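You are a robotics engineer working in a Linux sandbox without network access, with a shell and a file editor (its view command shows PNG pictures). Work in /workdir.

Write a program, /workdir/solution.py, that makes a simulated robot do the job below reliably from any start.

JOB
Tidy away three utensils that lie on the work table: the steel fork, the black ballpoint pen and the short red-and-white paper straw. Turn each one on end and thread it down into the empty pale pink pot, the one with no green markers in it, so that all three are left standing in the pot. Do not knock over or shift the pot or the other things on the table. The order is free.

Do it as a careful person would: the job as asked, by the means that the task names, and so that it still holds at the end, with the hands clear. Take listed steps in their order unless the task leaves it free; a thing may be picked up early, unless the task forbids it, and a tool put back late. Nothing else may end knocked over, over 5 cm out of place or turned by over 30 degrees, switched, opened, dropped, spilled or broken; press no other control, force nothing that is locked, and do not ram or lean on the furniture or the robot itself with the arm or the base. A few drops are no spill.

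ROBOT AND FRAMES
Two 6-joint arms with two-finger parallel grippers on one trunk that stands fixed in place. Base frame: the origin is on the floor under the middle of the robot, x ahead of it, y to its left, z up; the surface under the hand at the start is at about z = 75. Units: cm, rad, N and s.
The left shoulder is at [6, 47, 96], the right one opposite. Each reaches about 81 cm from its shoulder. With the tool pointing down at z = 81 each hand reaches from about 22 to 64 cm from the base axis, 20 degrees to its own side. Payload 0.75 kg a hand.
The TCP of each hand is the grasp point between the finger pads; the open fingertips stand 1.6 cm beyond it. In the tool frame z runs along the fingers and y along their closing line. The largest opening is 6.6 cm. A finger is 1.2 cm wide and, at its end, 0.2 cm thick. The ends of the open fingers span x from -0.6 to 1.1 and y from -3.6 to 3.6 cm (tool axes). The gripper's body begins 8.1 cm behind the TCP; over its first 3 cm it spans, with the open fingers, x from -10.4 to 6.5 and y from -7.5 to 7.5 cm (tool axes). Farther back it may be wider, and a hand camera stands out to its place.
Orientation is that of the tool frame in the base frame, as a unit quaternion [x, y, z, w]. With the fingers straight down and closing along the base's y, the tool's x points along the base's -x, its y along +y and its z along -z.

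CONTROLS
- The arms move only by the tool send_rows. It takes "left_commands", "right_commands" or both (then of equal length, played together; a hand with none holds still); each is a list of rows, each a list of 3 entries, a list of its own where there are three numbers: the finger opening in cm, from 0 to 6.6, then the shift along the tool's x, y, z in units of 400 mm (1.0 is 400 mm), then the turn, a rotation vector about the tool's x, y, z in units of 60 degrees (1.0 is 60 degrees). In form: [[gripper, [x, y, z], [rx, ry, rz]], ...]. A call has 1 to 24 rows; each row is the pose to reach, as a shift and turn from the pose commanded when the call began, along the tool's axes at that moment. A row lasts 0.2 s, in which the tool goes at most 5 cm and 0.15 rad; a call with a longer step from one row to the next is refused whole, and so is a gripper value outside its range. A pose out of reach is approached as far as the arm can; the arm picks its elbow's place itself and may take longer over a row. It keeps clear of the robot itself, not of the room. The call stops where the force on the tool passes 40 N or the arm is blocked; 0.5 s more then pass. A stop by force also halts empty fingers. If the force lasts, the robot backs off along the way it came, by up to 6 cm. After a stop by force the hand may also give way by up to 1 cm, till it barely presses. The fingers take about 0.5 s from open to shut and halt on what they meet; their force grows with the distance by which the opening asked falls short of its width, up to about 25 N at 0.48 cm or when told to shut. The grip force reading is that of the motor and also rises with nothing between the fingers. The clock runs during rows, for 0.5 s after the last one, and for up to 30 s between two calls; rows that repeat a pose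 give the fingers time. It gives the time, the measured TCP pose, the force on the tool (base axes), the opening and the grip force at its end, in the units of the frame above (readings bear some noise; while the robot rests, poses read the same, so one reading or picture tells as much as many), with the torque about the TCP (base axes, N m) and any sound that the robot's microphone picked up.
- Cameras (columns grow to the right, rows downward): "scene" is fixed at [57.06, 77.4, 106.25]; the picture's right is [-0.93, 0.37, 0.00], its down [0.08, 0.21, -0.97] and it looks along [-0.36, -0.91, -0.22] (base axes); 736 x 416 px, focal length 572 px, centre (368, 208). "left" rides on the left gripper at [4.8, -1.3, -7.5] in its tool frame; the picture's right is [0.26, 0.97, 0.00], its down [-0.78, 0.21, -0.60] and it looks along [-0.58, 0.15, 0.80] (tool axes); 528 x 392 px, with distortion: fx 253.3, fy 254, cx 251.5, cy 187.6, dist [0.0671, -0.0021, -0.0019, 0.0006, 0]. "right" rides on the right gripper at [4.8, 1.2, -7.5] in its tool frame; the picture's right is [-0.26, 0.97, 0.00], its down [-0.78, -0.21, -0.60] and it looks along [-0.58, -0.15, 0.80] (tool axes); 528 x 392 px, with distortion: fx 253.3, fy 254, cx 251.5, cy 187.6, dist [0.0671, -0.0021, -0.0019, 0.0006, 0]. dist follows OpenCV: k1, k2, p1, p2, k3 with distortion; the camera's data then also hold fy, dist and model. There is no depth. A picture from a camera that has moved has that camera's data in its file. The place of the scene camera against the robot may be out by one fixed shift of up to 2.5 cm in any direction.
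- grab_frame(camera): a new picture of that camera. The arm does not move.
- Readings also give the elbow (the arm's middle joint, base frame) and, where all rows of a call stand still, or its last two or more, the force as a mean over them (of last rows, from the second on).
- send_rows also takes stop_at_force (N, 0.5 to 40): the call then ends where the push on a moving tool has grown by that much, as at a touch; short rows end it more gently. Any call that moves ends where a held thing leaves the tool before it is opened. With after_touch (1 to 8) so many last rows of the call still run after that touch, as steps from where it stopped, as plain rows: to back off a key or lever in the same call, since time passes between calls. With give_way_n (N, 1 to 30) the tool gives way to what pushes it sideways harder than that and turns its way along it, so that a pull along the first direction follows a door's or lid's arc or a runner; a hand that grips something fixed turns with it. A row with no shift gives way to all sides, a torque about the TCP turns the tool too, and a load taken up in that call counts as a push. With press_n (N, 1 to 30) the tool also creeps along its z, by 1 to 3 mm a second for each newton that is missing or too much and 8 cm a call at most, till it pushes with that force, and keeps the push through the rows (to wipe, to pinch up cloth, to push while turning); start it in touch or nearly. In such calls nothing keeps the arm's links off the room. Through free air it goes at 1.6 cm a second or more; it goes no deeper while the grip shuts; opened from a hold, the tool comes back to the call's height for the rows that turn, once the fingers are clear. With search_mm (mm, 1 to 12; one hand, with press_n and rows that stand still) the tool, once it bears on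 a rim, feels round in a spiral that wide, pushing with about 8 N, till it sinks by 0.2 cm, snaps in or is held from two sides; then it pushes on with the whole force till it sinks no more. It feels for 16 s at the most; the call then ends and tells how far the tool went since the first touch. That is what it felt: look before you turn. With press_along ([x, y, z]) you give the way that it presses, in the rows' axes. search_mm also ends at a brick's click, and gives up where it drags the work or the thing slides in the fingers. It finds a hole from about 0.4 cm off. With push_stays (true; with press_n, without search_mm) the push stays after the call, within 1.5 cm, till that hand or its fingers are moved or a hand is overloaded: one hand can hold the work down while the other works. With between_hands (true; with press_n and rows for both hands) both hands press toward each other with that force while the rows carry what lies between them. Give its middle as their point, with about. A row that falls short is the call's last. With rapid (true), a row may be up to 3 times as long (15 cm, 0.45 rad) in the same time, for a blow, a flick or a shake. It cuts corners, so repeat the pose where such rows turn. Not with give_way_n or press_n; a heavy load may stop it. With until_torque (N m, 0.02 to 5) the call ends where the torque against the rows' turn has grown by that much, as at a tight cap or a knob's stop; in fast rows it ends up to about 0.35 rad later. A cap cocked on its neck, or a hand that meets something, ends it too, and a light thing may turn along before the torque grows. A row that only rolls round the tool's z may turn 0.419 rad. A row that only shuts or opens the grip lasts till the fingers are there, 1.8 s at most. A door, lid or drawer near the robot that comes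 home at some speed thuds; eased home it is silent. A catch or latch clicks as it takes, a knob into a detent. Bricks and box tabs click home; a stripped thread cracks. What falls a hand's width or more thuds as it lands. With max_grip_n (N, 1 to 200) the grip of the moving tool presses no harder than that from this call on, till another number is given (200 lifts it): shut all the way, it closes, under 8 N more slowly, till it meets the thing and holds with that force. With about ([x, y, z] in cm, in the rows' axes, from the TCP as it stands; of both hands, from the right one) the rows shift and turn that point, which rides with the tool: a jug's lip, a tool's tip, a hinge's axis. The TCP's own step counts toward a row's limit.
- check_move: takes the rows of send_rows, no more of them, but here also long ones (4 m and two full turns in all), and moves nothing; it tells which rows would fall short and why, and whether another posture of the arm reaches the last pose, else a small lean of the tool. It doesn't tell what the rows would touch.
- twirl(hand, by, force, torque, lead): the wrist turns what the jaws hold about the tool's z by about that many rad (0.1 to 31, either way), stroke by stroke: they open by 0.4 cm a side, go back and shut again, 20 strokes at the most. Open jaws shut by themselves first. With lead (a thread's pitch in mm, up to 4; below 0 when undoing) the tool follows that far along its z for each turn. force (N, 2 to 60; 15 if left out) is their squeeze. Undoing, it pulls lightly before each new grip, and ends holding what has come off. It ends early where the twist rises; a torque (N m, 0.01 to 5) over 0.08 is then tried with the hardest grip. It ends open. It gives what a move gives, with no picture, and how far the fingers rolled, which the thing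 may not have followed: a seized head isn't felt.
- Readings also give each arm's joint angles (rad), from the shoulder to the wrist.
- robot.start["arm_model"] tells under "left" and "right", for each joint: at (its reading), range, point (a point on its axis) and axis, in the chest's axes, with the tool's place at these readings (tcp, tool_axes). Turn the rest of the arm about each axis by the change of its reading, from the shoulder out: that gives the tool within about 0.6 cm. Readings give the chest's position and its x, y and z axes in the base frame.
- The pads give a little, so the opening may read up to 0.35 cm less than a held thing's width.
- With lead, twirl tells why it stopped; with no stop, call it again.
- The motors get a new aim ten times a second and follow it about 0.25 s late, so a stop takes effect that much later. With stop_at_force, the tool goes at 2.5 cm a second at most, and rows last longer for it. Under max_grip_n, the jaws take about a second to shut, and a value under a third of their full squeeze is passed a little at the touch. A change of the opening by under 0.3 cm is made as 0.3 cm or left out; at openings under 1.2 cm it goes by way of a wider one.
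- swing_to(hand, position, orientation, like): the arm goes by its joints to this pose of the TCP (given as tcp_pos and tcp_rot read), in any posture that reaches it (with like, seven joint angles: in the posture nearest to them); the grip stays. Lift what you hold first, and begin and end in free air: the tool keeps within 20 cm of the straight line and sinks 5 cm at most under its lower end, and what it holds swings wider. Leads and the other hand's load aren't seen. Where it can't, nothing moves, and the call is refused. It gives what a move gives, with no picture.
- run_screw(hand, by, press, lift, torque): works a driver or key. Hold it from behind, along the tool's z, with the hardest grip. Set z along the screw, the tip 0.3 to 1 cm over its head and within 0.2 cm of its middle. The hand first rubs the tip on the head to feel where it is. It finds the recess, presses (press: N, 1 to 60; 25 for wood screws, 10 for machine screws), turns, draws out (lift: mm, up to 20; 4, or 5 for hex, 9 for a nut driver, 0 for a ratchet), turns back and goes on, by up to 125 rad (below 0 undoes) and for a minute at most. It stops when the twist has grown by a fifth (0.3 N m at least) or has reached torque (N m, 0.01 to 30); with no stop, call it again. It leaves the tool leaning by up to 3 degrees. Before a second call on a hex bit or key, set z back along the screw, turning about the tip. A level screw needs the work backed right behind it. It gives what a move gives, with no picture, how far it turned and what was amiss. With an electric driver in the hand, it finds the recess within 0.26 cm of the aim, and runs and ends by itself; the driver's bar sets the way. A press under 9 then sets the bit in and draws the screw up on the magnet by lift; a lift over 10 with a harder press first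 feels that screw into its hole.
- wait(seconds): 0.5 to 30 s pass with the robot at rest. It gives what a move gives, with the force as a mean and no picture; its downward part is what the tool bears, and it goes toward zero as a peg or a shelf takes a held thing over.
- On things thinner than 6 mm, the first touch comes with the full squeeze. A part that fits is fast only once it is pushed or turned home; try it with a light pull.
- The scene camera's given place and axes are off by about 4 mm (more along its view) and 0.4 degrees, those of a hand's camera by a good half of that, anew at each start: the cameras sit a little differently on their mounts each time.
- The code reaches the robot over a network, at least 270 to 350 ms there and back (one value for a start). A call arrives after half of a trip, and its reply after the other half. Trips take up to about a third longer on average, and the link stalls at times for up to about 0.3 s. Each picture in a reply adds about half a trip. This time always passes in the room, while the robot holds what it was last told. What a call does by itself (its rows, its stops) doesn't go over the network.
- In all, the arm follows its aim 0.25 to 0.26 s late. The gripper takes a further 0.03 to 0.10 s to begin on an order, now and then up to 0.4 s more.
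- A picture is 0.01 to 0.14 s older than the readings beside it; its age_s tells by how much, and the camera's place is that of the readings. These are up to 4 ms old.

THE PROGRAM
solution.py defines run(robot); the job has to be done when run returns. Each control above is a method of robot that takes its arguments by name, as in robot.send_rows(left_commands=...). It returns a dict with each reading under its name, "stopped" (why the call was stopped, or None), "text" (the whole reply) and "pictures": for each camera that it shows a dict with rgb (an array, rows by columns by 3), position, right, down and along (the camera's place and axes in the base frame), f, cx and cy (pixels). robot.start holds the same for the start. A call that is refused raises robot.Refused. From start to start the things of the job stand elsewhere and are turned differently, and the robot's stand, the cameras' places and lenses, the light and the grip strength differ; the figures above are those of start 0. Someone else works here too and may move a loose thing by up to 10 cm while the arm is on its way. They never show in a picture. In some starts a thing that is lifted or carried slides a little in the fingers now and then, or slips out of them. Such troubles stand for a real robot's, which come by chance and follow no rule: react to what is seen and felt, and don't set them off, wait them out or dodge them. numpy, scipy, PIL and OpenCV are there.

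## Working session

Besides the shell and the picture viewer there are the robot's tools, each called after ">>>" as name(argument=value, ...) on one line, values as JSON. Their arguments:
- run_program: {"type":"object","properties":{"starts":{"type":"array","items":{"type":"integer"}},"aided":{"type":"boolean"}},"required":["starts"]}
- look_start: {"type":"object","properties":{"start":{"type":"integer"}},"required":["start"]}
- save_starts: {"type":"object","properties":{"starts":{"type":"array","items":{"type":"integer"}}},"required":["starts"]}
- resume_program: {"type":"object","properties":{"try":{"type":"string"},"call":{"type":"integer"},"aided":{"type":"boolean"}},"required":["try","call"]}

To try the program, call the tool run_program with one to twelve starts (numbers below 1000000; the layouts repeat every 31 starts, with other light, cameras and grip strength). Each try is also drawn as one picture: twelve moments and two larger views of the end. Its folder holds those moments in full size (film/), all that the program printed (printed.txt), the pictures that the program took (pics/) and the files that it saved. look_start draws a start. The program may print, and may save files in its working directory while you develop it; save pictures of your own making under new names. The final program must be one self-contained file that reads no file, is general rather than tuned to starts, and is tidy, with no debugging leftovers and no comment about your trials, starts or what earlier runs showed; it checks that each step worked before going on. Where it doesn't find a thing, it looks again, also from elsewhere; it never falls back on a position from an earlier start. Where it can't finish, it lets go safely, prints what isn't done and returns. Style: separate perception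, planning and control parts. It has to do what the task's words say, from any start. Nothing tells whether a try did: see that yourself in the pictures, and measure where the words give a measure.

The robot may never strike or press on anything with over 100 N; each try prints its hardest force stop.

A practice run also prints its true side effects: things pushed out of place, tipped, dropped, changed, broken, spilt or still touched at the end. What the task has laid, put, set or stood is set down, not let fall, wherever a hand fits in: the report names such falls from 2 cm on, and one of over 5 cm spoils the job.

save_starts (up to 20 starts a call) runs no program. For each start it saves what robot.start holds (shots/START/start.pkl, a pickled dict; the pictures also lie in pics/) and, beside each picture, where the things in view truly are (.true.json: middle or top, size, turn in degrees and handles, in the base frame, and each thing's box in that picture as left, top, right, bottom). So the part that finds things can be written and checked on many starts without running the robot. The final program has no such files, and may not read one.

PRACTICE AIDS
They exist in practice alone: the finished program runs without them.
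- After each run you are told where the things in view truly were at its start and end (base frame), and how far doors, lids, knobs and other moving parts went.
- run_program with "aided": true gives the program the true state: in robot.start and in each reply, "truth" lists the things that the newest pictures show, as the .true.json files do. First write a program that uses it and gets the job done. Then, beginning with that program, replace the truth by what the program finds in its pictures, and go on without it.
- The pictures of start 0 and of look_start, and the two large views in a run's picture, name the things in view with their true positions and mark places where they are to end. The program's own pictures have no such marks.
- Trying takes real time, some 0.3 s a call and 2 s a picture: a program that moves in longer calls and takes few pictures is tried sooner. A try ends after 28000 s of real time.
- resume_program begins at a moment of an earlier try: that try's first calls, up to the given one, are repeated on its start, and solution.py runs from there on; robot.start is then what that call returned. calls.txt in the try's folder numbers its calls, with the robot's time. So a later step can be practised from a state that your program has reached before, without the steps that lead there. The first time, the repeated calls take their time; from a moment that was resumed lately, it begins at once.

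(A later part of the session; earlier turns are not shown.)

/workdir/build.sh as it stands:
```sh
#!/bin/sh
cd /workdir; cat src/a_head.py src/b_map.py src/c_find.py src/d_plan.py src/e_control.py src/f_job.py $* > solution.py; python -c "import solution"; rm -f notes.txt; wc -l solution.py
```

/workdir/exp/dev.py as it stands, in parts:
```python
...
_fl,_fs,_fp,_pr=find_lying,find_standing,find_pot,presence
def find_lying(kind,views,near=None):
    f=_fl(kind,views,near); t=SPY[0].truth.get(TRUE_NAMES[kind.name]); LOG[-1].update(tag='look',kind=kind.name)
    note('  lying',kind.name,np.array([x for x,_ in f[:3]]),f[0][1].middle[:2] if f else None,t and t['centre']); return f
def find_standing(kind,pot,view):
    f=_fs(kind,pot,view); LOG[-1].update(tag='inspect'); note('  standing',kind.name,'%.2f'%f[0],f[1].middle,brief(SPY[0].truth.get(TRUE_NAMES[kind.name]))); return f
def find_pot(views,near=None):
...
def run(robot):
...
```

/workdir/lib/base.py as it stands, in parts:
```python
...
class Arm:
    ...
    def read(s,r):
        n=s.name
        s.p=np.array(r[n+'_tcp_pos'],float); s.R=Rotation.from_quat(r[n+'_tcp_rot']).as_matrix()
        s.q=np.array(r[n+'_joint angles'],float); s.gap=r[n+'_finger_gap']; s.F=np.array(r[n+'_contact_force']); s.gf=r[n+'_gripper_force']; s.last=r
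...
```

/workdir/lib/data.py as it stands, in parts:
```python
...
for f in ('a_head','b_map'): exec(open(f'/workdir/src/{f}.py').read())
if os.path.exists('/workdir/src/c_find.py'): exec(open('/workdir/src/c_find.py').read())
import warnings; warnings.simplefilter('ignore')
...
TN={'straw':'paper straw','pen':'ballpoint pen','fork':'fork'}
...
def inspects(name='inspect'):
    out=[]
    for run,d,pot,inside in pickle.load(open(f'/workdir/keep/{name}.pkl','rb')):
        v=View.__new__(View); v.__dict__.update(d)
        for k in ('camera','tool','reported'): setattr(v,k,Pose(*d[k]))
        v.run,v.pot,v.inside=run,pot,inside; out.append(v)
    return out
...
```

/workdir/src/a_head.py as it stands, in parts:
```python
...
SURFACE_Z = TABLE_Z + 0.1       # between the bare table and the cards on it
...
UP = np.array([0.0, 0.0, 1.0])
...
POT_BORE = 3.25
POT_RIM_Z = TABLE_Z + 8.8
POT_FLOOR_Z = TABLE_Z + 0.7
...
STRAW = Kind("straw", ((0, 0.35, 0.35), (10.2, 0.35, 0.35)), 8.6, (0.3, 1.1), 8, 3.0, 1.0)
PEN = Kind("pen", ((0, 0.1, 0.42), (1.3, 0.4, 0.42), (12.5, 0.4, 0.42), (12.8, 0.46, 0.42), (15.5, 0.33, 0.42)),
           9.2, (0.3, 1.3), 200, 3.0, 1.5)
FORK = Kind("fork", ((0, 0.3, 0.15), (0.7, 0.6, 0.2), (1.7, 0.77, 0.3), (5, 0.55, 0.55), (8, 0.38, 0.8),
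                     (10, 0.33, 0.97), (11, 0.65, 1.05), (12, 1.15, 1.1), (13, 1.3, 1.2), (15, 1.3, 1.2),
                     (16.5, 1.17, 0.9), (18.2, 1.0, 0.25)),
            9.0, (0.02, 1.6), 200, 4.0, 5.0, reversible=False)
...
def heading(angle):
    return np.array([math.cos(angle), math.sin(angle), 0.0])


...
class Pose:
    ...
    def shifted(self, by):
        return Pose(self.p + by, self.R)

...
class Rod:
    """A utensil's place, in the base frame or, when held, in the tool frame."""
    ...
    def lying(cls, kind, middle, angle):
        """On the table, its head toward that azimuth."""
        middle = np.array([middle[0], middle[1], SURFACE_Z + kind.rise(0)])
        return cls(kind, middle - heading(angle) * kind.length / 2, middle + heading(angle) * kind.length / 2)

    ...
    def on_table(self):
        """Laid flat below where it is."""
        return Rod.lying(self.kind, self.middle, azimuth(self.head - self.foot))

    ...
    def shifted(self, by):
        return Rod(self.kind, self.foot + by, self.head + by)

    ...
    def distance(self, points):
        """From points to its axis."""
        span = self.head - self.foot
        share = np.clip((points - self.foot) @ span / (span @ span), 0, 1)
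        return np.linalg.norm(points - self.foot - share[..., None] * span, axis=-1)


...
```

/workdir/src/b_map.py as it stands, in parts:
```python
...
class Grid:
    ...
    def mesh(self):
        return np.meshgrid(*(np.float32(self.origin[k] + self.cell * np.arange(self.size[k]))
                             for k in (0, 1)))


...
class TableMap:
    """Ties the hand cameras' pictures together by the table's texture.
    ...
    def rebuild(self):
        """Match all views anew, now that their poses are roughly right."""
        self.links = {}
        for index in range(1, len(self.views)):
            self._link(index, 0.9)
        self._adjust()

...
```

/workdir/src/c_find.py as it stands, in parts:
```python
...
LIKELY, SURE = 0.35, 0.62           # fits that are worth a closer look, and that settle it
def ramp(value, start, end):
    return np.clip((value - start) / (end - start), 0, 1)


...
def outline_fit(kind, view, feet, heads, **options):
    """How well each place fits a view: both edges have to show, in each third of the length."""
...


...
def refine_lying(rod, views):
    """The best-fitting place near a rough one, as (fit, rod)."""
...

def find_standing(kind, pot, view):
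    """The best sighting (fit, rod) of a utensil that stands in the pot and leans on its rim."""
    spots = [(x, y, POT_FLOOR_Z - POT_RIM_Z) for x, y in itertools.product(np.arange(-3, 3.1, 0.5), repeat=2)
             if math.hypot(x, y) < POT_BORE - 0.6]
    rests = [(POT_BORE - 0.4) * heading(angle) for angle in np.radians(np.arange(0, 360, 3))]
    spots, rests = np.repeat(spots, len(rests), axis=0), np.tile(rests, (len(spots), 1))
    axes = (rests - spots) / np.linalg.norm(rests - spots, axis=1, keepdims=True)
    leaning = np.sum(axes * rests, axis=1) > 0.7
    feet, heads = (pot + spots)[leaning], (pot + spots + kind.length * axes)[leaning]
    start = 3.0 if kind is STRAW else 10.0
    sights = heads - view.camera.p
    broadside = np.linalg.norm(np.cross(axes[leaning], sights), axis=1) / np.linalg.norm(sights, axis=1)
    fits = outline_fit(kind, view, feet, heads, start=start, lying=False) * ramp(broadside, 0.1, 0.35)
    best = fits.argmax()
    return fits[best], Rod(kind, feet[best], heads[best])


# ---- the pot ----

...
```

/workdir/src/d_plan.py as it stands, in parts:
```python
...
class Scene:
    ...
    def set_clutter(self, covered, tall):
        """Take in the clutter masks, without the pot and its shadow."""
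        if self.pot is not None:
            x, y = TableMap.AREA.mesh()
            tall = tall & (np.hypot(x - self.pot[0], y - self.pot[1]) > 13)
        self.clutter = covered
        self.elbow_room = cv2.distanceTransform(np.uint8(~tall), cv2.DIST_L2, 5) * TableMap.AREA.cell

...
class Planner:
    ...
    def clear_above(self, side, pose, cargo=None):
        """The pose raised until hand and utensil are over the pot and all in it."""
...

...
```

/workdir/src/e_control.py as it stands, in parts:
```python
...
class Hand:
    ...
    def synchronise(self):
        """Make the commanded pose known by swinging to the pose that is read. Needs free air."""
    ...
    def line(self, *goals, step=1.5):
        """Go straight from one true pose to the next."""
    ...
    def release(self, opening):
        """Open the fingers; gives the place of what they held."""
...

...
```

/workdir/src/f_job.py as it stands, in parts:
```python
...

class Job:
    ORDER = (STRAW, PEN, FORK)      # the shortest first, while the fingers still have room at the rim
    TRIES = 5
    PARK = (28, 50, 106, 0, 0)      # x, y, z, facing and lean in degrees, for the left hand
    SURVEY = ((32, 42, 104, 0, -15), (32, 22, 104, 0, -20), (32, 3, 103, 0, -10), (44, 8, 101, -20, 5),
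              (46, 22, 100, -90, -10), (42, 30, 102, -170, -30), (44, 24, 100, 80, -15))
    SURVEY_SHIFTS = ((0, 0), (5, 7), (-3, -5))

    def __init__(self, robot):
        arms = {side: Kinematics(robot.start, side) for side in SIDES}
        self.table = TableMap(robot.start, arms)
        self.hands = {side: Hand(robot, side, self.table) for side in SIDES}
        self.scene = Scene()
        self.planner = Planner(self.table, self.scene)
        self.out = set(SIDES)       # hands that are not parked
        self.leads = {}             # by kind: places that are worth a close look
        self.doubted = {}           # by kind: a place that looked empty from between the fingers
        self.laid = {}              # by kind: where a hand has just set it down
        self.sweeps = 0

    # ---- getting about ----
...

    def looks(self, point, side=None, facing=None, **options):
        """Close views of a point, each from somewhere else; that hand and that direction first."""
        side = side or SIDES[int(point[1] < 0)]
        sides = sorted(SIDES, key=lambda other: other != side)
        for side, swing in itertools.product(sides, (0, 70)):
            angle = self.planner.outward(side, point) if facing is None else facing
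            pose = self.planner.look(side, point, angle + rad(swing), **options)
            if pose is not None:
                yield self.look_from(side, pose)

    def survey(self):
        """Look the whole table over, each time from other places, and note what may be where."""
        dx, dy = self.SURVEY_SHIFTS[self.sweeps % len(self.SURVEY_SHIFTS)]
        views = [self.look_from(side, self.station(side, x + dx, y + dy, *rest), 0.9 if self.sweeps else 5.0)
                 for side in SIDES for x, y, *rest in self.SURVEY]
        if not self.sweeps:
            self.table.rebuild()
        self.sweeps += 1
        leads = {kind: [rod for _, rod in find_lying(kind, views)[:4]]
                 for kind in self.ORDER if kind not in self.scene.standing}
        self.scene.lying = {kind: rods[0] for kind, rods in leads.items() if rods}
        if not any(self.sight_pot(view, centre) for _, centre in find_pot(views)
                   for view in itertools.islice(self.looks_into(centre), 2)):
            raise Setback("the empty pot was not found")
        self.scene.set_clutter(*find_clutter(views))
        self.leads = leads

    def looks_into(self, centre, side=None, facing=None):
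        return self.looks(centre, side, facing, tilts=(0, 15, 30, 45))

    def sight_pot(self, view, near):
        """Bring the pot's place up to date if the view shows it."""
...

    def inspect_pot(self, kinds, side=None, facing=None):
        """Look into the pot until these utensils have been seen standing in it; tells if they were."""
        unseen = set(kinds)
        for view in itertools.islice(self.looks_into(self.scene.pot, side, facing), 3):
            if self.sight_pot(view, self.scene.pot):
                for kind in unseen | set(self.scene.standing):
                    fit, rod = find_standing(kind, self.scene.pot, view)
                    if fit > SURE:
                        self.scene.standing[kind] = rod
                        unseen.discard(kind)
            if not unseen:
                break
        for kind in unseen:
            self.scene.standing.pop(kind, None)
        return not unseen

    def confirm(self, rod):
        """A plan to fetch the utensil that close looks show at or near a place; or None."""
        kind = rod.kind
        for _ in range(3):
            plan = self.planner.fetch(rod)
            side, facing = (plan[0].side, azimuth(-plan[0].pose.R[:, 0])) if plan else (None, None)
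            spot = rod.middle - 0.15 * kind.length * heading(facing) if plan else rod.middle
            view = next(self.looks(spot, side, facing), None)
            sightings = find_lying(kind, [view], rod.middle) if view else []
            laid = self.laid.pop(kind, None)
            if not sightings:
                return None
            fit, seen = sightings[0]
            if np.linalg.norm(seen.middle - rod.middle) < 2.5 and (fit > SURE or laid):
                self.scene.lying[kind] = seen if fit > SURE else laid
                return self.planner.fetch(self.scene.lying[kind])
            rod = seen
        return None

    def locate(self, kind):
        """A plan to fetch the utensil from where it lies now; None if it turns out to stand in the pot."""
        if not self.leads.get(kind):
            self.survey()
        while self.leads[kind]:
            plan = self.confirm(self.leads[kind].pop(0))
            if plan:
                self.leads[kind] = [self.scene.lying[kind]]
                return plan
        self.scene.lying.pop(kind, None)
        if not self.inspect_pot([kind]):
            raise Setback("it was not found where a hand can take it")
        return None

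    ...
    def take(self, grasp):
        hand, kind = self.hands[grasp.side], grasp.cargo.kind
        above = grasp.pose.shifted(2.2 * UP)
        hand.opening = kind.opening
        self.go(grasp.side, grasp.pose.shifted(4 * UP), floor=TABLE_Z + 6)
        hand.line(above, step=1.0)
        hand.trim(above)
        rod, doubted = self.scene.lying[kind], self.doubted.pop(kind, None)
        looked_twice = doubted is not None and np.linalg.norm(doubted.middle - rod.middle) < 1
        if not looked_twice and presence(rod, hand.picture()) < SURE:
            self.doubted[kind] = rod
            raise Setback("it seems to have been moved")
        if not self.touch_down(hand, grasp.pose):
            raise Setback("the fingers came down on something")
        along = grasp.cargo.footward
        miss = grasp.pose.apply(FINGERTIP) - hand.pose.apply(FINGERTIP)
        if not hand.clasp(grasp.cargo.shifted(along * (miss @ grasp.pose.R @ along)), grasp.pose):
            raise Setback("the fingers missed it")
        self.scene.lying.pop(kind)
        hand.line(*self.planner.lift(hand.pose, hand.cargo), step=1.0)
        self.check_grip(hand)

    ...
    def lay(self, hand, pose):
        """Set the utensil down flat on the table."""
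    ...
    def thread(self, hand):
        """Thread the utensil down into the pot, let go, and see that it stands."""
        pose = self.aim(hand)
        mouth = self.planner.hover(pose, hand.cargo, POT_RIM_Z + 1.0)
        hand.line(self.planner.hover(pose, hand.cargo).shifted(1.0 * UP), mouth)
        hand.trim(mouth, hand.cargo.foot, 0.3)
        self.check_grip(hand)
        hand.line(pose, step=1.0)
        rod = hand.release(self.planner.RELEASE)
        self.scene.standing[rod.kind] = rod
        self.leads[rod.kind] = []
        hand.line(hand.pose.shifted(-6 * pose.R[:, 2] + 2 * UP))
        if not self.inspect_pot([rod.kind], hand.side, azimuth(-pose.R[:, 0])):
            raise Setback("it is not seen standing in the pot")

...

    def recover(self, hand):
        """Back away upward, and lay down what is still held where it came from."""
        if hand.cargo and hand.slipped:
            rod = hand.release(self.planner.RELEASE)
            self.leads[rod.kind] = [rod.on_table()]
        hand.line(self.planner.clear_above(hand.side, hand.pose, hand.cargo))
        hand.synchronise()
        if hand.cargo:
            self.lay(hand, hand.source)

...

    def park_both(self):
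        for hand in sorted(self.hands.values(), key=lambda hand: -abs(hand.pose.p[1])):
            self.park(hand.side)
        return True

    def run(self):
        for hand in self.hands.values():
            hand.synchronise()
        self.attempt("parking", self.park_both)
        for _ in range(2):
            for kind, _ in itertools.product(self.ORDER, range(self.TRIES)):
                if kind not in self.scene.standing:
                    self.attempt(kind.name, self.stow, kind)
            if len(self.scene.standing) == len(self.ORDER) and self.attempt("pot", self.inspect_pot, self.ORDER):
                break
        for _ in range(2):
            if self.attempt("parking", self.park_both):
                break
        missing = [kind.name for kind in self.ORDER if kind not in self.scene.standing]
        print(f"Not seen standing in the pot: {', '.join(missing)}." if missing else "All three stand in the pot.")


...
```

```bash
cd /workdir; mkdir -p keep/v1; cp src/*.py keep/v1/; python - <<'E'
import re
p='src/c_find.py'; s=open(p).read()
a=s.index('def find_standing('); b=s.index('# ---- the pot ----')
s=s[:a]+'''def stances(kind):
    """Feet and heads, from the middle of the rim, of a utensil that leans on that or stands upright."""
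    def floor(spacing):
        return np.array([(x, y, POT_FLOOR_Z - POT_RIM_Z) for x, y in itertools.product(
            np.arange(-3, 3.1, spacing), repeat=2) if math.hypot(x, y) < POT_BORE - 0.6])

    spots = floor(0.5)
    rests = [(POT_BORE - 0.4) * heading(angle) for angle in np.radians(np.arange(0, 360, 3))]
    spots, rests = np.repeat(spots, len(rests), axis=0), np.tile(rests, (len(spots), 1))
    axes = (rests - spots) / np.linalg.norm(rests - spots, axis=1, keepdims=True)
    leaning = np.sum(axes * rests, axis=1) > 0.7
    feet, heads = spots[leaning], (spots + kind.length * axes)[leaning]
    if kind is STRAW:
        feet, heads = np.vstack([feet, floor(0.2)]), np.vstack([heads, floor(0.2) + kind.length * UP])
    return feet, heads


def find_standing(kind, sights):
    """The best sighting (fit, rod) of a utensil in the pot, from pairs of a view and the pot's place in it."""
    feet, heads = stances(kind)
    start = 3.0 if kind is STRAW else 10.0
    fits, weights = [], []
    for view, pot in sights:
        rays = pot + heads - view.camera.p
        broadside = np.linalg.norm(np.cross(heads - feet, rays), axis=1) / np.linalg.norm(rays, axis=1) / kind.length
        weights.append(ramp(broadside, 0.1, 0.35))
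        fits.append(weights[-1] * outline_fit(kind, view, pot + feet, pot + heads, start=start, lying=False))
    best = np.argmax(np.sum(fits, axis=0) / np.maximum(np.sum(weights, axis=0), 1))
    return np.max(fits, axis=0)[best], Rod(kind, feet[best], heads[best]).shifted(sights[-1][1])


'''+s[b:]
open(p,'w').write(s)
E
cat > lib/t28.py <<'E'
exec(open('/workdir/lib/data.py').read())
V=inspects(); groups=[]
for v in V:
    if groups and groups[-1][-1].run==v.run and v.e['n']-groups[-1][-1].e['n']<6 and groups[-1][-1].inside==v.inside and len(groups[-1])<4: groups[-1].append(v)
    else: groups.append([v])
for g in groups:
    if len(g)<2: continue
    out='%s %3d '%(g[0].run[-2:],g[0].e['n'])
    for k in (STRAW,PEN,FORK):
        t=g[-1].e['truth'].get(TN[k.name]); single=[find_standing(k,[(v,v.pot)]) for v in g]; fit,rod=find_standing(k,[(v,v.pot) for v in g])
        tp=np.array(g[-1].e['truth']['pen pot']['centre'])
        err=lambda r:np.hypot(*(r.middle-g[-1].pot-t['centre']+tp)[:2]) if g[0].inside[k.name] else np.nan
        b=max(single,key=lambda e:e[0])
        out+='| %s%s max %.2f e%3.1f pooled %.2f e%3.1f '%(k.name[0],'+' if g[0].inside[k.name] else '-',b[0],err(b[1]),fit,err(rod))
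    print(out,len(g))
E
time python lib/t28.py; python lib/summ.py 014 | grep -o "t[0-9]*/[0-9]*([-+.0-9]*) P[0-9.]* S[a-z]" | tr '\n' ' '
```

```text
71  83 | s- max 0.04 enan pooled 0.04 enan | p- max 0.42 enan pooled 0.42 enan | f- max 0.55 enan pooled 0.55 enan  3
62  69 | s+ max 0.50 e0.9 pooled 0.50 e0.9 | p- max 0.25 enan pooled 0.21 enan | f- max 0.27 enan pooled 0.26 enan  3
62 133 | s+ max 1.12 e0.5 pooled 1.10 e0.6 | p- max 0.63 enan pooled 0.62 enan | f- max 0.67 enan pooled 0.67 enan  3
62 202 | s+ max 0.81 e0.9 pooled 0.72 e0.4 | p+ max 1.00 e0.2 pooled 1.00 e0.2 | f+ max 0.89 e0.1 pooled 0.86 e0.1  4
62 248 | s+ max 0.79 e1.0 pooled 0.58 e0.2 | p+ max 1.00 e0.2 pooled 0.99 e0.4 | f+ max 0.89 e0.1 pooled 0.88 e0.1  4
62 258 | s+ max 0.81 e0.9 pooled 0.81 e0.9 | p+ max 1.00 e0.5 pooled 0.98 e0.4 | f+ max 0.87 e0.1 pooled 0.82 e0.1  2
63 123 | s+ max 1.24 e0.1 pooled 1.24 e0.0 | p+ max 0.77 e0.4 pooled 0.77 e0.3 | f+ max 0.83 e0.3 pooled 0.82 e0.1  2
64 131 | s+ max 1.04 e1.0 pooled 0.92 e0.4 | p+ max 0.80 e0.8 pooled 0.74 e0.3 | f+ max 0.86 e0.1 pooled 0.86 e0.1  2
65 169 | s+ max 1.19 e0.3 pooled 1.19 e0.3 | p+ max 0.99 e0.3 pooled 0.90 e0.2 | f+ max 0.76 e0.4 pooled 0.70 e0.2  3
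67 121 | s+ max 1.08 e0.3 pooled 0.60 e0.8 | p+ max 0.82 e0.1 pooled 0.82 e0.2 | f+ max 0.74 e0.5 pooled 0.71 e0.7  4
68 259 | s+ max 0.90 e0.5 pooled 0.89 e0.2 | p+ max 1.00 e0.3 pooled 1.00 e0.5 | f+ max 0.68 e0.4 pooled 0.58 e0.2  4
68 269 | s+ max 0.88 e0.4 pooled 0.85 e0.2 | p+ max 1.00 e0.4 pooled 1.00 e0.3 | f+ max 0.70 e0.4 pooled 0.61 e0.4  2
69 118 | s+ max 1.08 e0.2 pooled 1.08 e0.2 | p+ max 0.83 e3.1 pooled 0.36 e0.8 | f+ max 0.72 e0.7 pooled 0.70 e0.4  4
70 133 | s+ max 0.89 e0.8 pooled 0.81 e0.5 | p+ max 0.93 e0.8 pooled 0.92 e0.5 | f+ max 0.86 e0.3 pooled 0.57 e0.1  2
71 200 | s+ max 1.03 e0.6 pooled 1.00 e0.6 | p+ max 0.95 e0.2 pooled 0.94 e0.2 | f+ max 0.82 e0.2 pooled 0.82 e0.2  3
72 194 | s+ max 0.96 e0.3 pooled 0.55 e0.9 | p+ max 0.89 e0.9 pooled 0.83 e0.6 | f+ max 0.84 e0.3 pooled 0.80 e0.5  3
73 124 | s+ max 0.93 e0.3 pooled 0.92 e0.1 | p+ max 1.00 e0.9 pooled 0.99 e0.7 | f+ max 0.86 e0.1 pooled 0.86 e0.3  3
74 122 | s+ max 1.00 e0.3 pooled 0.99 e0.3 | p+ max 1.00 e0.6 pooled 0.99 e0.2 | f+ max 0.57 e0.4 pooled 0.51 e0.2  3
74 188 | s+ max 1.14 e0.3 pooled 1.01 e0.1 | p+ max 1.00 e0.7 pooled 0.95 e0.2 | f+ max 0.75 e0.2 pooled 0.75 e0.2  4
t87/80(-0.3) P0.99 Ss t53/80(+1.8) P0.92 Ss t75/80(+0.0) P0.96 Ss t76/74(-0.4) P0.97 Ss t82/80(-0.2) P0.94 Sp t86/80(-1.1) P0.88 Sf t75/74(-0.1) P0.98 Ss t80/80(+0.1) P0.95 Ss t76/80(-0.1) P0.93 Sf t74/74(-0.1) P0.97 Ss t80/80(+0.1) P0.95 Sp t74/80(+0.2) P0.93 Sp t70/68(-0.4) P0.98 Ss t81/80(-0.3) P0.93 Sp t74/80(-0.1) P0.94 Sp t77/74(-0.7) P0.96 Ss t83/80(-0.6) P0.91 Sp t75/74(-0.3) P0.98 Ss t79/80(-0.2) P0.98 Sp t75/80(-0.6) P0.91 Sp t74/74(-0.2) P0.98 Ss t73/74(-0.2) P0.94 Ss t76/80(-0.3) P0.95 Ss t79/74(-0.4) P0.97 Ss t80/80(+0.1) P0.95 Ss t76/80(+0.0) P0.92 Ss t74/74(+0.2) P1. Ss t82/80(-0.2) P0.93 Ss t75/80(-0.1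) P0.94 Ss t80/74(-0.1) P0.96 Ss t82/80(+0.1) P0.95 Sp t70/80(+0.2) P0.93 Sp t77/74(-0.1) P0.97 Ss t81/80(+0.0) P0.94 Sp t76/80(-0.1) P0.93 Sp 
real	0m52.696s
user	0m42.591s
sys	0m10.627s
```

```bash
cd /workdir; python - <<'E'
def sub(p,old,new):
    s=open(p).read(); assert s.count(old)==1,(p,old,s.count(old)); open(p,'w').write(s.replace(old,new))
sub('src/c_find.py',"    return np.max(fits, axis=0)[best], Rod(","    return np.max(fits), Rod(")
sub('src/d_plan.py','''        """Take in the clutter masks, without the pot and its shadow."""
        if self.pot is not None:
            x, y = TableMap.AREA.mesh()
            tall = tall & (np.hypot(x - self.pot[0], y - self.pot[1]) > 13)
''','''        """Take in the clutter masks, without the utensils, the pot and its shadow."""
        x, y = TableMap.AREA.mesh()
        tall = tall & (np.hypot(x - self.pot[0], y - self.pot[1]) > 13)
        for rod in self.lying.values():
            tall &= rod.distance(np.dstack([x, y, np.full_like(x, SURFACE_Z)])) > 2.5
''')
f='src/f_job.py'
sub(f,'''        self.sweeps = 0
''','''        self.origins = {}           # by kind: where it was first taken up
        self.stowed = set()         # kinds that have been seen standing in the pot
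        self.first_views = []       # of the table as it was found
        self.sweeps = 0
''')
sub(f,'''    def looks(self, point, side=None, facing=None, **options):''','''    def looks(self, point, side=None, facing=None, swings=(0, 70), **options):''')
sub(f,"itertools.product(sides, (0, 70))","itertools.product(sides, swings)")
sub(f,'''            self.table.rebuild()
''','''            self.table.rebuild()
            self.first_views = views
''')
sub(f,'''        leads = {kind: [rod for _, rod in find_lying(kind, views)[:4]]
                 for kind in self.ORDER if kind not in self.scene.standing}
''','''        leads = {kind: [rod for _, rod in self.sight_lying(kind, views)[:4]]
                 for kind in self.ORDER if kind not in self.stowed}
''')
sub(f,'''    def looks_into(self, centre, side=None, facing=None):
        return self.looks(centre, side, facing, tilts=(0, 15, 30, 45))
''','''    def sight_lying(self, kind, views, near=None):
        """Sightings of a utensil, less the look-alikes that were already there while it lay elsewhere."""
        origin = self.origins.get(kind)
        return [(fit, rod) for fit, rod in find_lying(kind, views, near)
                if origin is None or origin.distance(rod.middle) < 3
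                or refine_lying(rod, self.first_views)[0] < 0.55 * fit]

    def looks_into(self, centre, side=None, facing=None):
        """Views of a pot: one from straight above, the others aslant."""
        yield from itertools.islice(self.looks(centre, side, facing, tilts=(0, 15, 30, 45)), 1)
        yield from self.looks(centre, side, facing, swings=(60, -60), tilts=(20, 35, 5), distances=(26, 31))
''')
s=open(f).read()
a=s.index('    def inspect_pot('); b=s.index('    def confirm(')
s=s[:a]+'''    def inspect_pot(self, kind, wanted=SURE, side=None, facing=None):
        """Look into the pot from several sides for a utensil and for those before it; tells if it stands there."""
        needed = {**dict.fromkeys(self.stowed, LIKELY), kind: wanted}
        sights, seen = [], {}
        for view in itertools.islice(self.looks_into(self.scene.pot, side, facing), 4):
            if self.sight_pot(view, self.scene.pot):
                sights.append((view, self.scene.pot))
                sightings = [find_standing(other, sights) for other in needed]
                seen = {rod.kind: rod for fit, rod in sightings if fit > needed[rod.kind]}
                self.scene.standing.update(seen)
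            if len(sights) > 1 and len(seen) == len(needed):
                break
        self.stowed = set(seen)
        return kind in seen

'''+s[b:]
open(f,'w').write(s)
sub(f,"sightings = find_lying(kind, [view], rod.middle) if view else []","sightings = self.sight_lying(kind, [view], rod.middle) if view else []")
sub(f,'''        if not self.inspect_pot([kind]):
''','''        if not self.inspect_pot(kind, LIKELY if kind in self.scene.standing else SURE):
''')
sub(f,'''        self.scene.lying.pop(kind)
''','''        self.origins.setdefault(kind, self.scene.lying.pop(kind))
        self.scene.standing.pop(kind, None)
''')
sub(f,"self.inspect_pot([rod.kind], hand.side,","self.inspect_pot(rod.kind, SURE, hand.side,")
s=open(f).read()
a=s.index('    def recover('); b=s.index('    def park_both(')
s=s[:a]+'''    def recover(self, hand, let_go):
        """Back away upward, and lay down what is still held where it came from."""
        if hand.cargo and (hand.slipped or let_go):
            rod = hand.release(self.planner.RELEASE)
            self.leads[rod.kind] = [rod.on_table()]
        hand.line(self.planner.clear_above(hand.side, hand.pose, hand.cargo))
        hand.synchronise()
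        if hand.cargo:
            self.lay(hand, hand.source)

    def attempt(self, what, action, *arguments):
        """An action's result; or None after a setback, with the hands free and empty again."""
        try:
            return action(*arguments)
        except TROUBLES as trouble:
            print(f"{what}: {trouble}")
        for side in sorted(self.out):
            for last in (False, False, True):
                try:
                    self.recover(self.hands[side], let_go=last)
                    break
                except TROUBLES as trouble:
                    print(f"backing off: {trouble}")
        return None

'''+s[b:]
a=s.index('        for _ in range(2):\n            for kind, _'); b=s.index('        for _ in range(2):\n            if self.attempt("parking"')
s=s[:a]+'''        for kind, _ in itertools.product(self.ORDER * 2, range(self.TRIES)):
            if kind not in self.stowed:
                self.attempt(kind.name, self.stow, kind)
'''+s[b:]
s=s.replace("missing = [kind.name for kind in self.ORDER if kind not in self.scene.standing]","missing = [kind.name for kind in self.ORDER if kind not in self.stowed]")
s=s.replace('''class Job:
''','''TROUBLES = (Setback, ArithmeticError, ValueError, cv2.error)     # a fit on a bad picture may break down


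class Job:
''')
open(f,'w').write(s)
sub('exp/dev.py','''def find_standing(kind,pot,view):
    f=_fs(kind,pot,view);''','''def find_standing(kind,sights):
    f=_fs(kind,sights);''')
E
./build.sh exp/dev.py; grep -v "pot \|standing" runs/014_start68/notes.txt | sed -n '18,80p' | cut -c1-190
```

```text
1742 solution.py
 94   closed 0.67
 96    carry gap 0.67 true-pred(tool) [0.02 0.22 0.11] tilt 2 pred 0 foot z 77.3 pred 78.1
 98    carry gap 0.64 true-pred(tool) [-0.09  0.31  0.48] tilt 68 pred 65 foot z 87.1 pred 88.0
 98   insert turn -15 lean 40
102    carry gap 0.64 true-pred(tool) [-0.09  0.17  0.66] tilt 83 pred 80 foot z 75.8 pred 76.4
110   lying fork [0.8  0.6  0.44] [ 45.11 -17.99] [45.1, -18.5, 75.8]
110 grasp fork right lean 35 cost 3.3
113   presence 0.78
126   touch [-0.13 -0.21 -0.09 -0.21  0.02 -0.07 -0.3  -0.06 -0.   -0.01  0.  ] back [-0.02 -0.01 -0.02] miss [ 0.24  0.36 -0.28]
127   closed 0.77
129    carry gap 0.77 true-pred(tool) [-0.02 -0.21 -0.14] tilt 1 pred 4 foot z 78.0 pred 78.2
130 send_rows STOPPED stopped in row 15 (right hand): the held thing left the tool; the commanded pose is now the measured one
131    carry gap 0.0 true-pred(tool) [-3.78  5.95 19.1 ] tilt 173 pred 34 foot z 73.7 pred 89.6
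136   lying fork [0.8  0.51 0.48] [44.34 -0.73] [44.7, -0.8, 75.4]
138   lying fork [0.88 0.52 0.48] [44.6  -0.59] [44.7, -0.8, 75.4]
138 grasp fork right lean 35 cost 5.4
141   presence 0.84
162   touch [-0.13 -0.13 -0.07 -0.08 -0.06 -0.15  0.    0.01 -0.03] back [0.01 0.02 0.01] miss [ 0.24  0.37 -0.09]
162   touch [-0.13 -0.13 -0.07 -0.08 -0.06 -0.15  0.    0.01 -0.03] ease [0.01 0.02 0.01] miss [ 0.24  0.37 -0.09]
163 MOVED instruction card [58.7, 0.9, 75.2] [58.2, 0.8, 75.2]
163 MOVED used glove [54.2, 14.6, 76.4] [53.8, 14.4, 76.4]
163   closed 0.64
165    carry gap 0.64 true-pred(tool) [-0.23  0.18  0.73] tilt 174 pred 5 foot z 76.6 pred 77.9
166 send_rows STOPPED stopped in row 12 (right hand): the held thing left the tool; the commanded pose is now the measured one
167    carry gap 0.0 true-pred(tool) [ 7.74  2.45 19.26] tilt 175 pred 44 foot z 73.7 pred 87.6
172   lying fork [0.86 0.53 0.44] [37.8  -1.16] [37.9, -1.5, 75.3]
174   lying fork [0.85 0.53] [37.92 -1.43] [37.9, -1.5, 75.3]
174 grasp fork right lean 35 cost 3.5
178   presence 0.82
189   touch [-0.13 -0.17 -0.23 -0.11 -0.01 -0.22 -0.01  0.01 -0.01] back [-0.    0.   -0.01] miss [ 0.24  0.19 -0.18]
190 MOVED fork [37.9, -1.5, 75.3] [37.4, -0.6, 75.3] 127.0 126.0
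190   closed 0.58
191 send_rows STOPPED stopped in row 5 (right hand): the held thing left the tool; the commanded pose is now the measured one
192    carry gap 0.0 true-pred(tool) [ 0.99 -0.41  2.54] tilt 175 pred 5 foot z 73.7 pred 77.2
197   lying fork [0.79 0.5  0.35] [37.69 -0.18] [37.8, -0.3, 75.3]
197 grasp fork right lean 35 cost 3.5
201   presence 0.82
212   touch [-0.25 -0.09 -0.28 -0.07 -0.11 -0.1  -0.    0.   -0.  ] back [-0.    0.02  0.  ] miss [ 0.23  0.24 -0.1 ]
213   closed 0.7
215    carry gap 0.7 true-pred(tool) [0.41 0.28 0.26] tilt 175 pred 5 foot z 76.6 pred 77.9
216 send_rows STOPPED stopped in row 7 (right hand): the held thing left the tool; the commanded pose is now the measured one
217    carry gap 0.0 true-pred(tool) [ 7.86 -2.02 11.64] tilt 175 pred 22 foot z 73.7 pred 85.4
222   lying fork [0.85 0.42 0.41] [37.28  1.47] [37.2, 1.4, 75.3]
226   lying fork [0.9  0.51 0.45] [37.3   1.91] [37.2, 1.4, 75.3]
226 grasp fork left lean 15 cost 11.0
231   presence 0.83
236   touch [-0.01 -0.01  0.  ] back [0.   0.01 0.01] miss [-0.29  0.1  -0.09]
237 MOVED fork [37.2, 1.4, 75.3] [35.9, 1.9, 75.3] 169.0 169.0
237   closed 0.61
239    carry gap 0.61 true-pred(tool) [-1.25  0.4   0.96] tilt 175 pred 4 foot z 76.6 pred 78.1
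242    carry gap 0.61 true-pred(tool) [-1.08  0.21  1.19] tilt 137 pred 45 foot z 90.2 pred 92.0
242   insert turn -90 lean 54
246 send_rows STOPPED stopped in row 13 (left hand): the held thing left the tool; the commanded pose is now the measured one
247    carry gap 0.0 true-pred(tool) [-1.2  -0.22  2.61] tilt 121 pred 75 foot z 75.0 pred 76.9
253   lying fork [0.47 0.45 0.44] [26.24 -4.16] [24.1, -6.3, 83.2]
255   lying fork [0.53 0.5  0.48] [26.99 -6.42] [24.1, -6.3, 83.2]
257   lying fork [0.46 0.36] [27.47  3.68] [24.1, -6.3, 83.2]
```

>>> run_program(starts=[75,76,77,78,79,80,81,82,83], aided=true)

```text
start 75: the program ran to its end; ended at 299 s after 141 calls; force stops 0; side effects: none; picture: runs/015_start75/film.png
truly, at the start (base frame, cm): fork middle [45.1, -3.5, 75.8], turned 0.0 degrees; pot top [27.7, 6.7, 75.7], turned 100.0 degrees; ballpoint pen middle [39.0, 36.0, 75.4], turned -69.0 degrees; paper straw middle [56.3, 15.0, 75.6], turned -176.0 degrees; pen pot middle [27.7, 6.7, 79.4], turned 100.0 degrees; used glove middle [54.1, 29.8, 76.4]; scent menu middle [57.0, 29.7, 75.1], turned -88.0 degrees; metal sheet middle [58.3, 22.4, 75.0], turned -89.0 degrees; ink pad middle [51.0, 57.5, 75.8], turned -90.0 degrees; instruction card middle [58.5, 16.3, 75.2], turned -90.0 degrees; record card middle [54.8, 1.4, 75.1], turned -88.0 degrees; scent menu middle [59.0, 17.0, 75.1], turned -91.0 degrees
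truly, at the end (base frame, cm): fork middle [29.8, 8.5, 83.1], turned -141.0 degrees; pot top [27.7, 6.7, 75.7], turned 100.0 degrees; ballpoint pen middle [29.5, 6.0, 82.7], turned 4.0 degrees; paper straw middle [29.4, 7.2, 80.6], turned 29.0 degrees; ink pad middle [51.0, 57.5, 75.8], turned -90.0 degrees; metal sheet middle [57.9, -58.8, 75.1], turned -93.0 degrees
truly, parts that move: dial turns from 0 (shut) to 355 (open) degrees: 0 at the start, 0 to 0 on the way, 0 at the end; spray button slides from 0 (shut) to 4 (open) mm: -0 at the start, -0 to -0 on the way, -0 at the end
All three stand in the pot.

start 76: the program ran to its end; ended at 276 s after 134 calls; force stops 0; side effects: none; picture: runs/015_start76/film.png
truly, at the start (base frame, cm): fork middle [50.1, -3.5, 75.8], turned 0.0 degrees; pot top [27.3, 12.4, 75.7], turned -4.0 degrees; ballpoint pen middle [39.2, 30.3, 75.4], turned 55.0 degrees; paper straw middle [64.6, 17.4, 75.6], turned 125.0 degrees; pen pot middle [27.3, 12.4, 79.4], turned -4.0 degrees; used glove middle [59.1, 29.8, 76.4]; record card middle [59.8, 1.4, 75.1], turned -88.0 degrees; scent menu middle [62.0, 29.7, 75.1], turned -88.0 degrees; metal sheet middle [63.3, 22.4, 75.0], turned -89.0 degrees; instruction card middle [63.5, 16.3, 75.2], turned -90.0 degrees; scent menu middle [64.0, 17.0, 75.1], turned -91.0 degrees; ink pad middle [56.0, 57.5, 75.8], turned -90.0 degrees; jigger middle [72.3, -0.3, 79.3], turned -90.0 degrees
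truly, at the end (base frame, cm): fork middle [28.3, 14.7, 82.9], turned -121.0 degrees; pot top [27.3, 12.4, 75.7], turned -4.0 degrees; ballpoint pen middle [29.3, 12.5, 82.4], turned 147.0 degrees; paper straw middle [28.6, 11.4, 80.6], turned -18.0 degrees
truly, parts that move: spray button slides from 0 (shut) to 4 (open) mm: -0 at the start, -0 to -0 on the way, -0 at the end; dial turns from 0 (shut) to 355 (open) degrees: 0 at the start, 0 to 0 on the way, 0 at the end
All three stand in the pot.

start 77: the program ran to its end; ended at 263 s after 139 calls; force stops 0; side effects: none; picture: runs/015_start77/film.png
truly, at the start (base frame, cm): fork middle [45.1, -3.5, 75.8], turned 0.0 degrees; pot top [34.4, 18.9, 75.7], turned 14.0 degrees; ballpoint pen middle [35.3, 33.9, 75.4], turned -128.0 degrees; paper straw middle [58.9, 17.6, 75.6], turned -137.0 degrees; ink pad middle [51.0, 57.5, 75.8], turned -90.0 degrees; used glove middle [54.1, 29.8, 76.4]; pen pot middle [34.4, 18.9, 79.4], turned 14.0 degrees; rubber stamp middle [44.5, 68.5, 78.9], turned -90.0 degrees; scent menu middle [57.0, 29.7, 75.1], turned -88.0 degrees; metal sheet middle [58.3, 22.4, 75.0], turned -89.0 degrees; gift card middle [56.0, 69.5, 75.0], turned -86.0 degrees; dial middle [47.0, 77.5, 79.8], turned to 0.0 degrees (shut 0.0, open 355.0); kitchen timer middle [47.0, 77.5, 76.7], turned -90.0 degrees; scent menu middle [59.0, 17.0, 75.1], turned -91.0 degrees; instruction card middle [58.5, 16.3, 75.2], turned -90.0 degrees; record card middle [54.8, 1.4, 75.1], turned -88.0 degrees
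truly, at the end (base frame, cm): fork middle [35.9, 20.3, 83.4], turned -157.0 degrees; pot top [34.4, 18.9, 75.7], turned 14.0 degrees; ballpoint pen middle [35.8, 19.9, 82.3], turned -127.0 degrees; paper straw middle [36.0, 18.6, 80.6], turned 3.0 degrees; pen pot middle [34.4, 18.9, 79.4], turned 14.0 degrees; metal sheet middle [57.9, -58.8, 75.1], turned -93.0 degrees; used glove middle [54.4, 29.5, 76.4]
truly, parts that move: dial turns from 0 (shut) to 355 (open) degrees: 0 at the start, 0 to 0 on the way, 0 at the end; spray button slides from 0 (shut) to 4 (open) mm: -0 at the start, -0 to -0 on the way, -0 at the end
All three stand in the pot.

start 78: the program ran to its end; ended at 275 s after 139 calls; force stops 0; side effects: none; picture: runs/015_start78/film.png
truly, at the start (base frame, cm): fork middle [50.1, -8.5, 75.8], turned 0.0 degrees; pot top [42.5, 2.7, 75.7], turned -27.0 degrees; ballpoint pen middle [34.3, 32.1, 75.4], turned -65.0 degrees; paper straw middle [65.0, 11.4, 75.6], turned -22.0 degrees; pen pot middle [42.5, 2.7, 79.4], turned -27.0 degrees; used glove middle [59.1, 24.8, 76.4]; record card middle [59.8, -3.6, 75.1], turned -88.0 degrees; scent menu middle [62.0, 24.7, 75.1], turned -88.0 degrees; metal sheet middle [63.3, 17.4, 75.0], turned -89.0 degrees; instruction card middle [63.5, 11.3, 75.2], turned -90.0 degrees; scent menu middle [64.0, 12.0, 75.1], turned -91.0 degrees
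truly, at the end (base frame, cm): fork middle [44.7, 4.5, 83.2], turned -147.0 degrees; pot top [42.5, 2.7, 75.7], turned -27.0 degrees; ballpoint pen middle [44.1, 1.7, 82.5], turned 174.0 degrees; paper straw middle [44.1, 2.7, 80.6], turned -180.0 degrees; rubber stamp middle [49.5, 63.5, 78.9], turned -90.0 degrees; ink pad middle [56.0, 52.5, 75.8], turned -90.0 degrees
truly, parts that move: dial turns from 0 (shut) to 355 (open) degrees: 0 at the start, 0 to 0 on the way, 0 at the end; spray button slides from 0 (shut) to 4 (open) mm: -0 at the start, -0 to -0 on the way, -0 at the end
All three stand in the pot.

start 79: the program ran to its end; ended at 568 s after 298 calls; force stops 4, the hardest at 48 N; side effects: spray button was pressed out of turn; picture: runs/015_start79/film.png
truly, at the start (base frame, cm): fork middle [25.9, -37.9, 75.8], turned -45.0 degrees; pot top [35.5, -20.9, 75.7], turned -166.0 degrees; ballpoint pen middle [33.9, -3.5, 75.4], turned -107.0 degrees; paper straw middle [44.4, -33.8, 75.6], turned -32.0 degrees; pen pot middle [35.5, -20.9, 79.4], turned -166.0 degrees; jigger middle [43.9, -51.3, 79.3], turned -135.0 degrees; record card middle [36.2, -41.3, 75.1], turned -133.0 degrees; spray button middle [26.9, -68.5, 85.4], slid to -0.0 (shut 0.0, open 0.4); spray head middle [26.9, -68.5, 80.1], turned -95.0 degrees; crumpled tissue middle [48.6, -56.1, 76.3]; wipe sachet middle [40.7, -59.5, 75.1], turned 127.0 degrees; instruction card middle [49.3, -33.3, 75.2], turned -135.0 degrees; scent strip middle [54.7, -41.8, 75.2], turned 50.0 degrees; used glove middle [55.8, -20.7, 76.4]; scent menu middle [50.2, -33.3, 75.1], turned -136.0 degrees; spray bottle middle [26.9, -68.5, 79.0], turned -95.0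 degrees
truly, at the end (base frame, cm): fork middle [38.0, -21.1, 82.9], turned -179.0 degrees; pot top [35.5, -20.9, 75.7], turned -166.0 degrees; ballpoint pen middle [37.2, -19.9, 82.5], turned 3.0 degrees; paper straw middle [35.7, -19.2, 80.3], turned 3.0 degrees; spray button middle [27.0, -68.5, 85.4], slid to -0.0 (shut 0.0, open 0.4); spray head middle [27.0, -68.5, 80.1], turned -96.0 degrees; jigger middle [43.9, -51.3, 79.3], turned -135.0 degrees; record card middle [36.2, -41.3, 75.1], turned -133.0 degrees; spray bottle middle [27.0, -68.5, 79.0], turned -96.0 degrees; wipe sachet middle [40.7, -59.5, 75.1], turned 127.0 degrees; crumpled tissue middle [48.6, -56.1, 76.3]; scent strip middle [47.4, -66.2, 77.0], turned 158.0 degrees; scent strip middle [46.8, -69.3, 78.1], turned -166.0 degrees; pen pot middle [35.5, -20.9, 79.4], turned -166.0 degrees; dish with the vanilla bean strip middle [50.0, -66.0, 76.5], turned -135.0 degrees; instruction card middle [49.3, -33.3, 75.2], turned -135.0 degrees
truly, parts that move: spray button slides from 0 (shut) to 4 (open) mm: -0 at the start, -0 to -0 on the way, -0 at the end
fork: the right arm was stopped: stopped in row 6 (right hand): the force on the tool passed its limit at 40 N (the readings are from after the stop); the commanded pose is now the measured one
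fork: the right arm was stopped: stopped in row 1 (right hand): the force on the tool passed its limit at 40 N (the readings are from after the stop); the commanded pose is now the measured one
backing off: the right arm was stopped: stopped in row 5 (right hand): the held thing left the tool; the commanded pose is now the measured one
fork: the right arm was stopped: stopped in row 1 (right hand): the force on the tool passed its limit at 48 N (the readings are from after the stop); the commanded pose is now the measured one
fork: the right arm was stopped: stopped in row 1 (right hand): the force on the tool passed its limit at 40 N (the readings are from after the stop); the commanded pose is now the measured one
All three stand in the pot.

start 80: the program ran to its end; ended at 291 s after 150 calls; force stops 0; side effects: none; picture: runs/015_start80/film.png
truly, at the start (base frame, cm): fork middle [45.1, -13.5, 75.8], turned 0.0 degrees; pot top [30.6, 11.5, 75.7], turned 89.0 degrees; ballpoint pen middle [37.6, 16.5, 75.4], turned -89.0 degrees; paper straw middle [59.2, 4.2, 75.6], turned -45.0 degrees; used glove middle [54.1, 19.8, 76.4]; pen pot middle [30.6, 11.5, 79.4], turned 89.0 degrees; scent menu middle [57.0, 19.7, 75.1], turned -88.0 degrees; metal sheet middle [58.3, 12.4, 75.0], turned -89.0 degrees; record card middle [54.8, -8.6, 75.1], turned -88.0 degrees; scent menu middle [59.0, 7.0, 75.1], turned -91.0 degrees; instruction card middle [58.5, 6.3, 75.2], turned -90.0 degrees; ink pad middle [51.0, 47.5, 75.8], turned -90.0 degrees; mixing glass middle [74.1, 19.6, 83.2], turned -90.0 degrees; jigger middle [67.3, -10.3, 79.3], turned -90.0 degrees; scent strip middle [68.2, 4.1, 75.2], turned 95.0 degrees; rubber stamp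 middle [44.5, 58.5, 78.9], turned -90.0 degrees
truly, at the end (base frame, cm): fork middle [31.6, 13.9, 82.9], turned -104.0 degrees; pot top [30.6, 11.5, 75.7], turned 89.0 degrees; ballpoint pen middle [32.3, 10.4, 82.5], turned -174.0 degrees; paper straw middle [32.3, 11.7, 80.6], turned -161.0 degrees
truly, parts that move: dial turns from 0 (shut) to 355 (open) degrees: 0 at the start, 0 to 0 on the way, 0 at the end; spray button slides from 0 (shut) to 4 (open) mm: -0 at the start, -0 to -0 on the way, -0 at the end; kitchen scale tare button slides from 0 (shut) to 2 (open) mm: -0 at the start, -0 to -0 on the way, -0 at the end
All three stand in the pot.

start 81: the program ran to its end; ended at 282 s after 139 calls; force stops 0; side effects: none; picture: runs/015_start81/film.png
truly, at the start (base frame, cm): fork middle [45.1, -8.5, 75.8], turned 0.0 degrees; pot top [26.1, 7.6, 75.7], turned 51.0 degrees; ballpoint pen middle [27.6, 26.3, 75.4], turned 144.0 degrees; paper straw middle [58.7, 12.1, 75.6], turned 177.0 degrees; pen pot middle [26.1, 7.6, 79.4], turned 51.0 degrees; used glove middle [54.1, 24.8, 76.4]; record card middle [54.8, -3.6, 75.1], turned -88.0 degrees; scent menu middle [57.0, 24.7, 75.1], turned -88.0 degrees; instruction card middle [58.5, 11.3, 75.2], turned -90.0 degrees; metal sheet middle [58.3, 17.4, 75.0], turned -89.0 degrees; ink pad middle [51.0, 52.5, 75.8], turned -90.0 degrees; scent menu middle [59.0, 12.0, 75.1], turned -91.0 degrees; jigger middle [67.3, -5.3, 79.3], turned -90.0 degrees; rubber stamp middle [44.5, 63.5, 78.9], turned -90.0 degrees; scent strip middle [68.2, 9.1, 75.2], turned 95.0 degrees; mixing glass middle [74.1, 24.6, 83.2], turned -90.0 degrees
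truly, at the end (base frame, cm): fork middle [27.7, 9.6, 83.0], turned -145.0 degrees; pot top [26.1, 7.6, 75.7], turned 51.0 degrees; ballpoint pen middle [27.9, 8.6, 82.5], turned 172.0 degrees; paper straw middle [27.5, 7.3, 80.6], turned -3.0 degrees
truly, parts that move: dial turns from 0 (shut) to 355 (open) degrees: 0 at the start, 0 to 0 on the way, 0 at the end; spray button slides from 0 (shut) to 4 (open) mm: -0 at the start, -0 to -0 on the way, -0 at the end
All three stand in the pot.

start 82: the program ran to its end; ended at 288 s after 138 calls; force stops 0; side effects: none; picture: runs/015_start82/film.png
truly, at the start (base frame, cm): fork middle [50.1, -3.5, 75.8], turned 0.0 degrees; pot top [44.6, 11.9, 75.7], turned -7.0 degrees; ballpoint pen middle [27.8, 27.7, 75.4], turned 172.0 degrees; paper straw middle [59.9, 14.6, 75.6], turned 170.0 degrees; pen pot middle [44.6, 11.9, 79.4], turned -7.0 degrees; record card middle [59.8, 1.4, 75.1], turned -88.0 degrees; used glove middle [59.1, 29.8, 76.4]; scent menu middle [62.0, 29.7, 75.1], turned -88.0 degrees; metal sheet middle [63.3, 22.4, 75.0], turned -89.0 degrees; instruction card middle [63.5, 16.3, 75.2], turned -90.0 degrees; scent menu middle [64.0, 17.0, 75.1], turned -91.0 degrees; jigger middle [72.3, -0.3, 79.3], turned -90.0 degrees; spray button middle [72.5, -24.4, 85.4], slid to -0.0 (shut 0.0, open 0.4)
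truly, at the end (base frame, cm): fork middle [47.1, 12.1, 82.9], turned -170.0 degrees; pot top [44.6, 11.9, 75.7], turned -7.0 degrees; ballpoint pen middle [43.6, 9.9, 82.6], turned 112.0 degrees; paper straw middle [45.7, 10.8, 80.5], turned 4.0 degrees; rubber stamp middle [49.5, 68.5, 78.9], turned -90.0 degrees; ink pad middle [56.0, 57.5, 75.8], turned -90.0 degrees
truly, parts that move: spray button slides from 0 (shut) to 4 (open) mm: -0 at the start, -0 to -0 on the way, -0 at the end; dial turns from 0 (shut) to 355 (open) degrees: 0 at the start, 0 to 0 on the way, 0 at the end
All three stand in the pot.

start 83: the program ran to its end; ended at 271 s after 133 calls; force stops 0; side effects: none; picture: runs/015_start83/film.png
truly, at the start (base frame, cm): fork middle [45.1, -8.5, 75.8], turned 0.0 degrees; pot top [27.5, 6.8, 75.7], turned -180.0 degrees; ballpoint pen middle [32.8, 21.5, 75.4], turned 20.0 degrees; paper straw middle [62.3, 14.3, 75.6], turned -159.0 degrees; pen pot middle [27.5, 6.8, 79.4], turned -180.0 degrees; used glove middle [54.1, 24.8, 76.4]; record card middle [54.8, -3.6, 75.1], turned -88.0 degrees; scent menu middle [57.0, 24.7, 75.1], turned -88.0 degrees; metal sheet middle [58.3, 17.4, 75.0], turned -89.0 degrees; ink pad middle [51.0, 52.5, 75.8], turned -90.0 degrees; scent menu middle [59.0, 12.0, 75.1], turned -91.0 degrees; instruction card middle [58.5, 11.3, 75.2], turned -90.0 degrees; jigger middle [67.3, -5.3, 79.3], turned -90.0 degrees; spray button middle [67.5, -29.4, 85.4], slid to -0.0 (shut 0.0, open 0.4); mixing glass middle [74.1, 24.6, 83.2], turned -90.0 degrees; spray head middle [67.5, -29.4, 80.1], turned -50.0 degrees
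truly, at the end (base frame, cm): fork middle [29.4, 7.5, 83.4], turned -147.0 degrees; pot top [27.5, 6.8, 75.7], turned -180.0 degrees; ballpoint pen middle [28.9, 7.9, 82.3], turned 15.0 degrees; paper straw middle [28.7, 7.0, 80.5], turned -4.0 degrees; rubber stamp middle [44.5, 63.5, 78.9], turned -90.0 degrees; ink pad middle [51.0, 52.5, 75.8], turned -90.0 degrees; dial middle [47.0, 72.5, 79.8], turned to 0.0 degrees (shut 0.0, open 355.0); kitchen timer middle [47.0, 72.5, 76.7], turned -90.0 degrees
truly, parts that move: spray button slides from 0 (shut) to 4 (open) mm: -0 at the start, -0 to -0 on the way, -0 at the end; dial turns from 0 (shut) to 355 (open) degrees: 0 at the start, 0 to 0 on the way, 0 at the end
All three stand in the pot.
```

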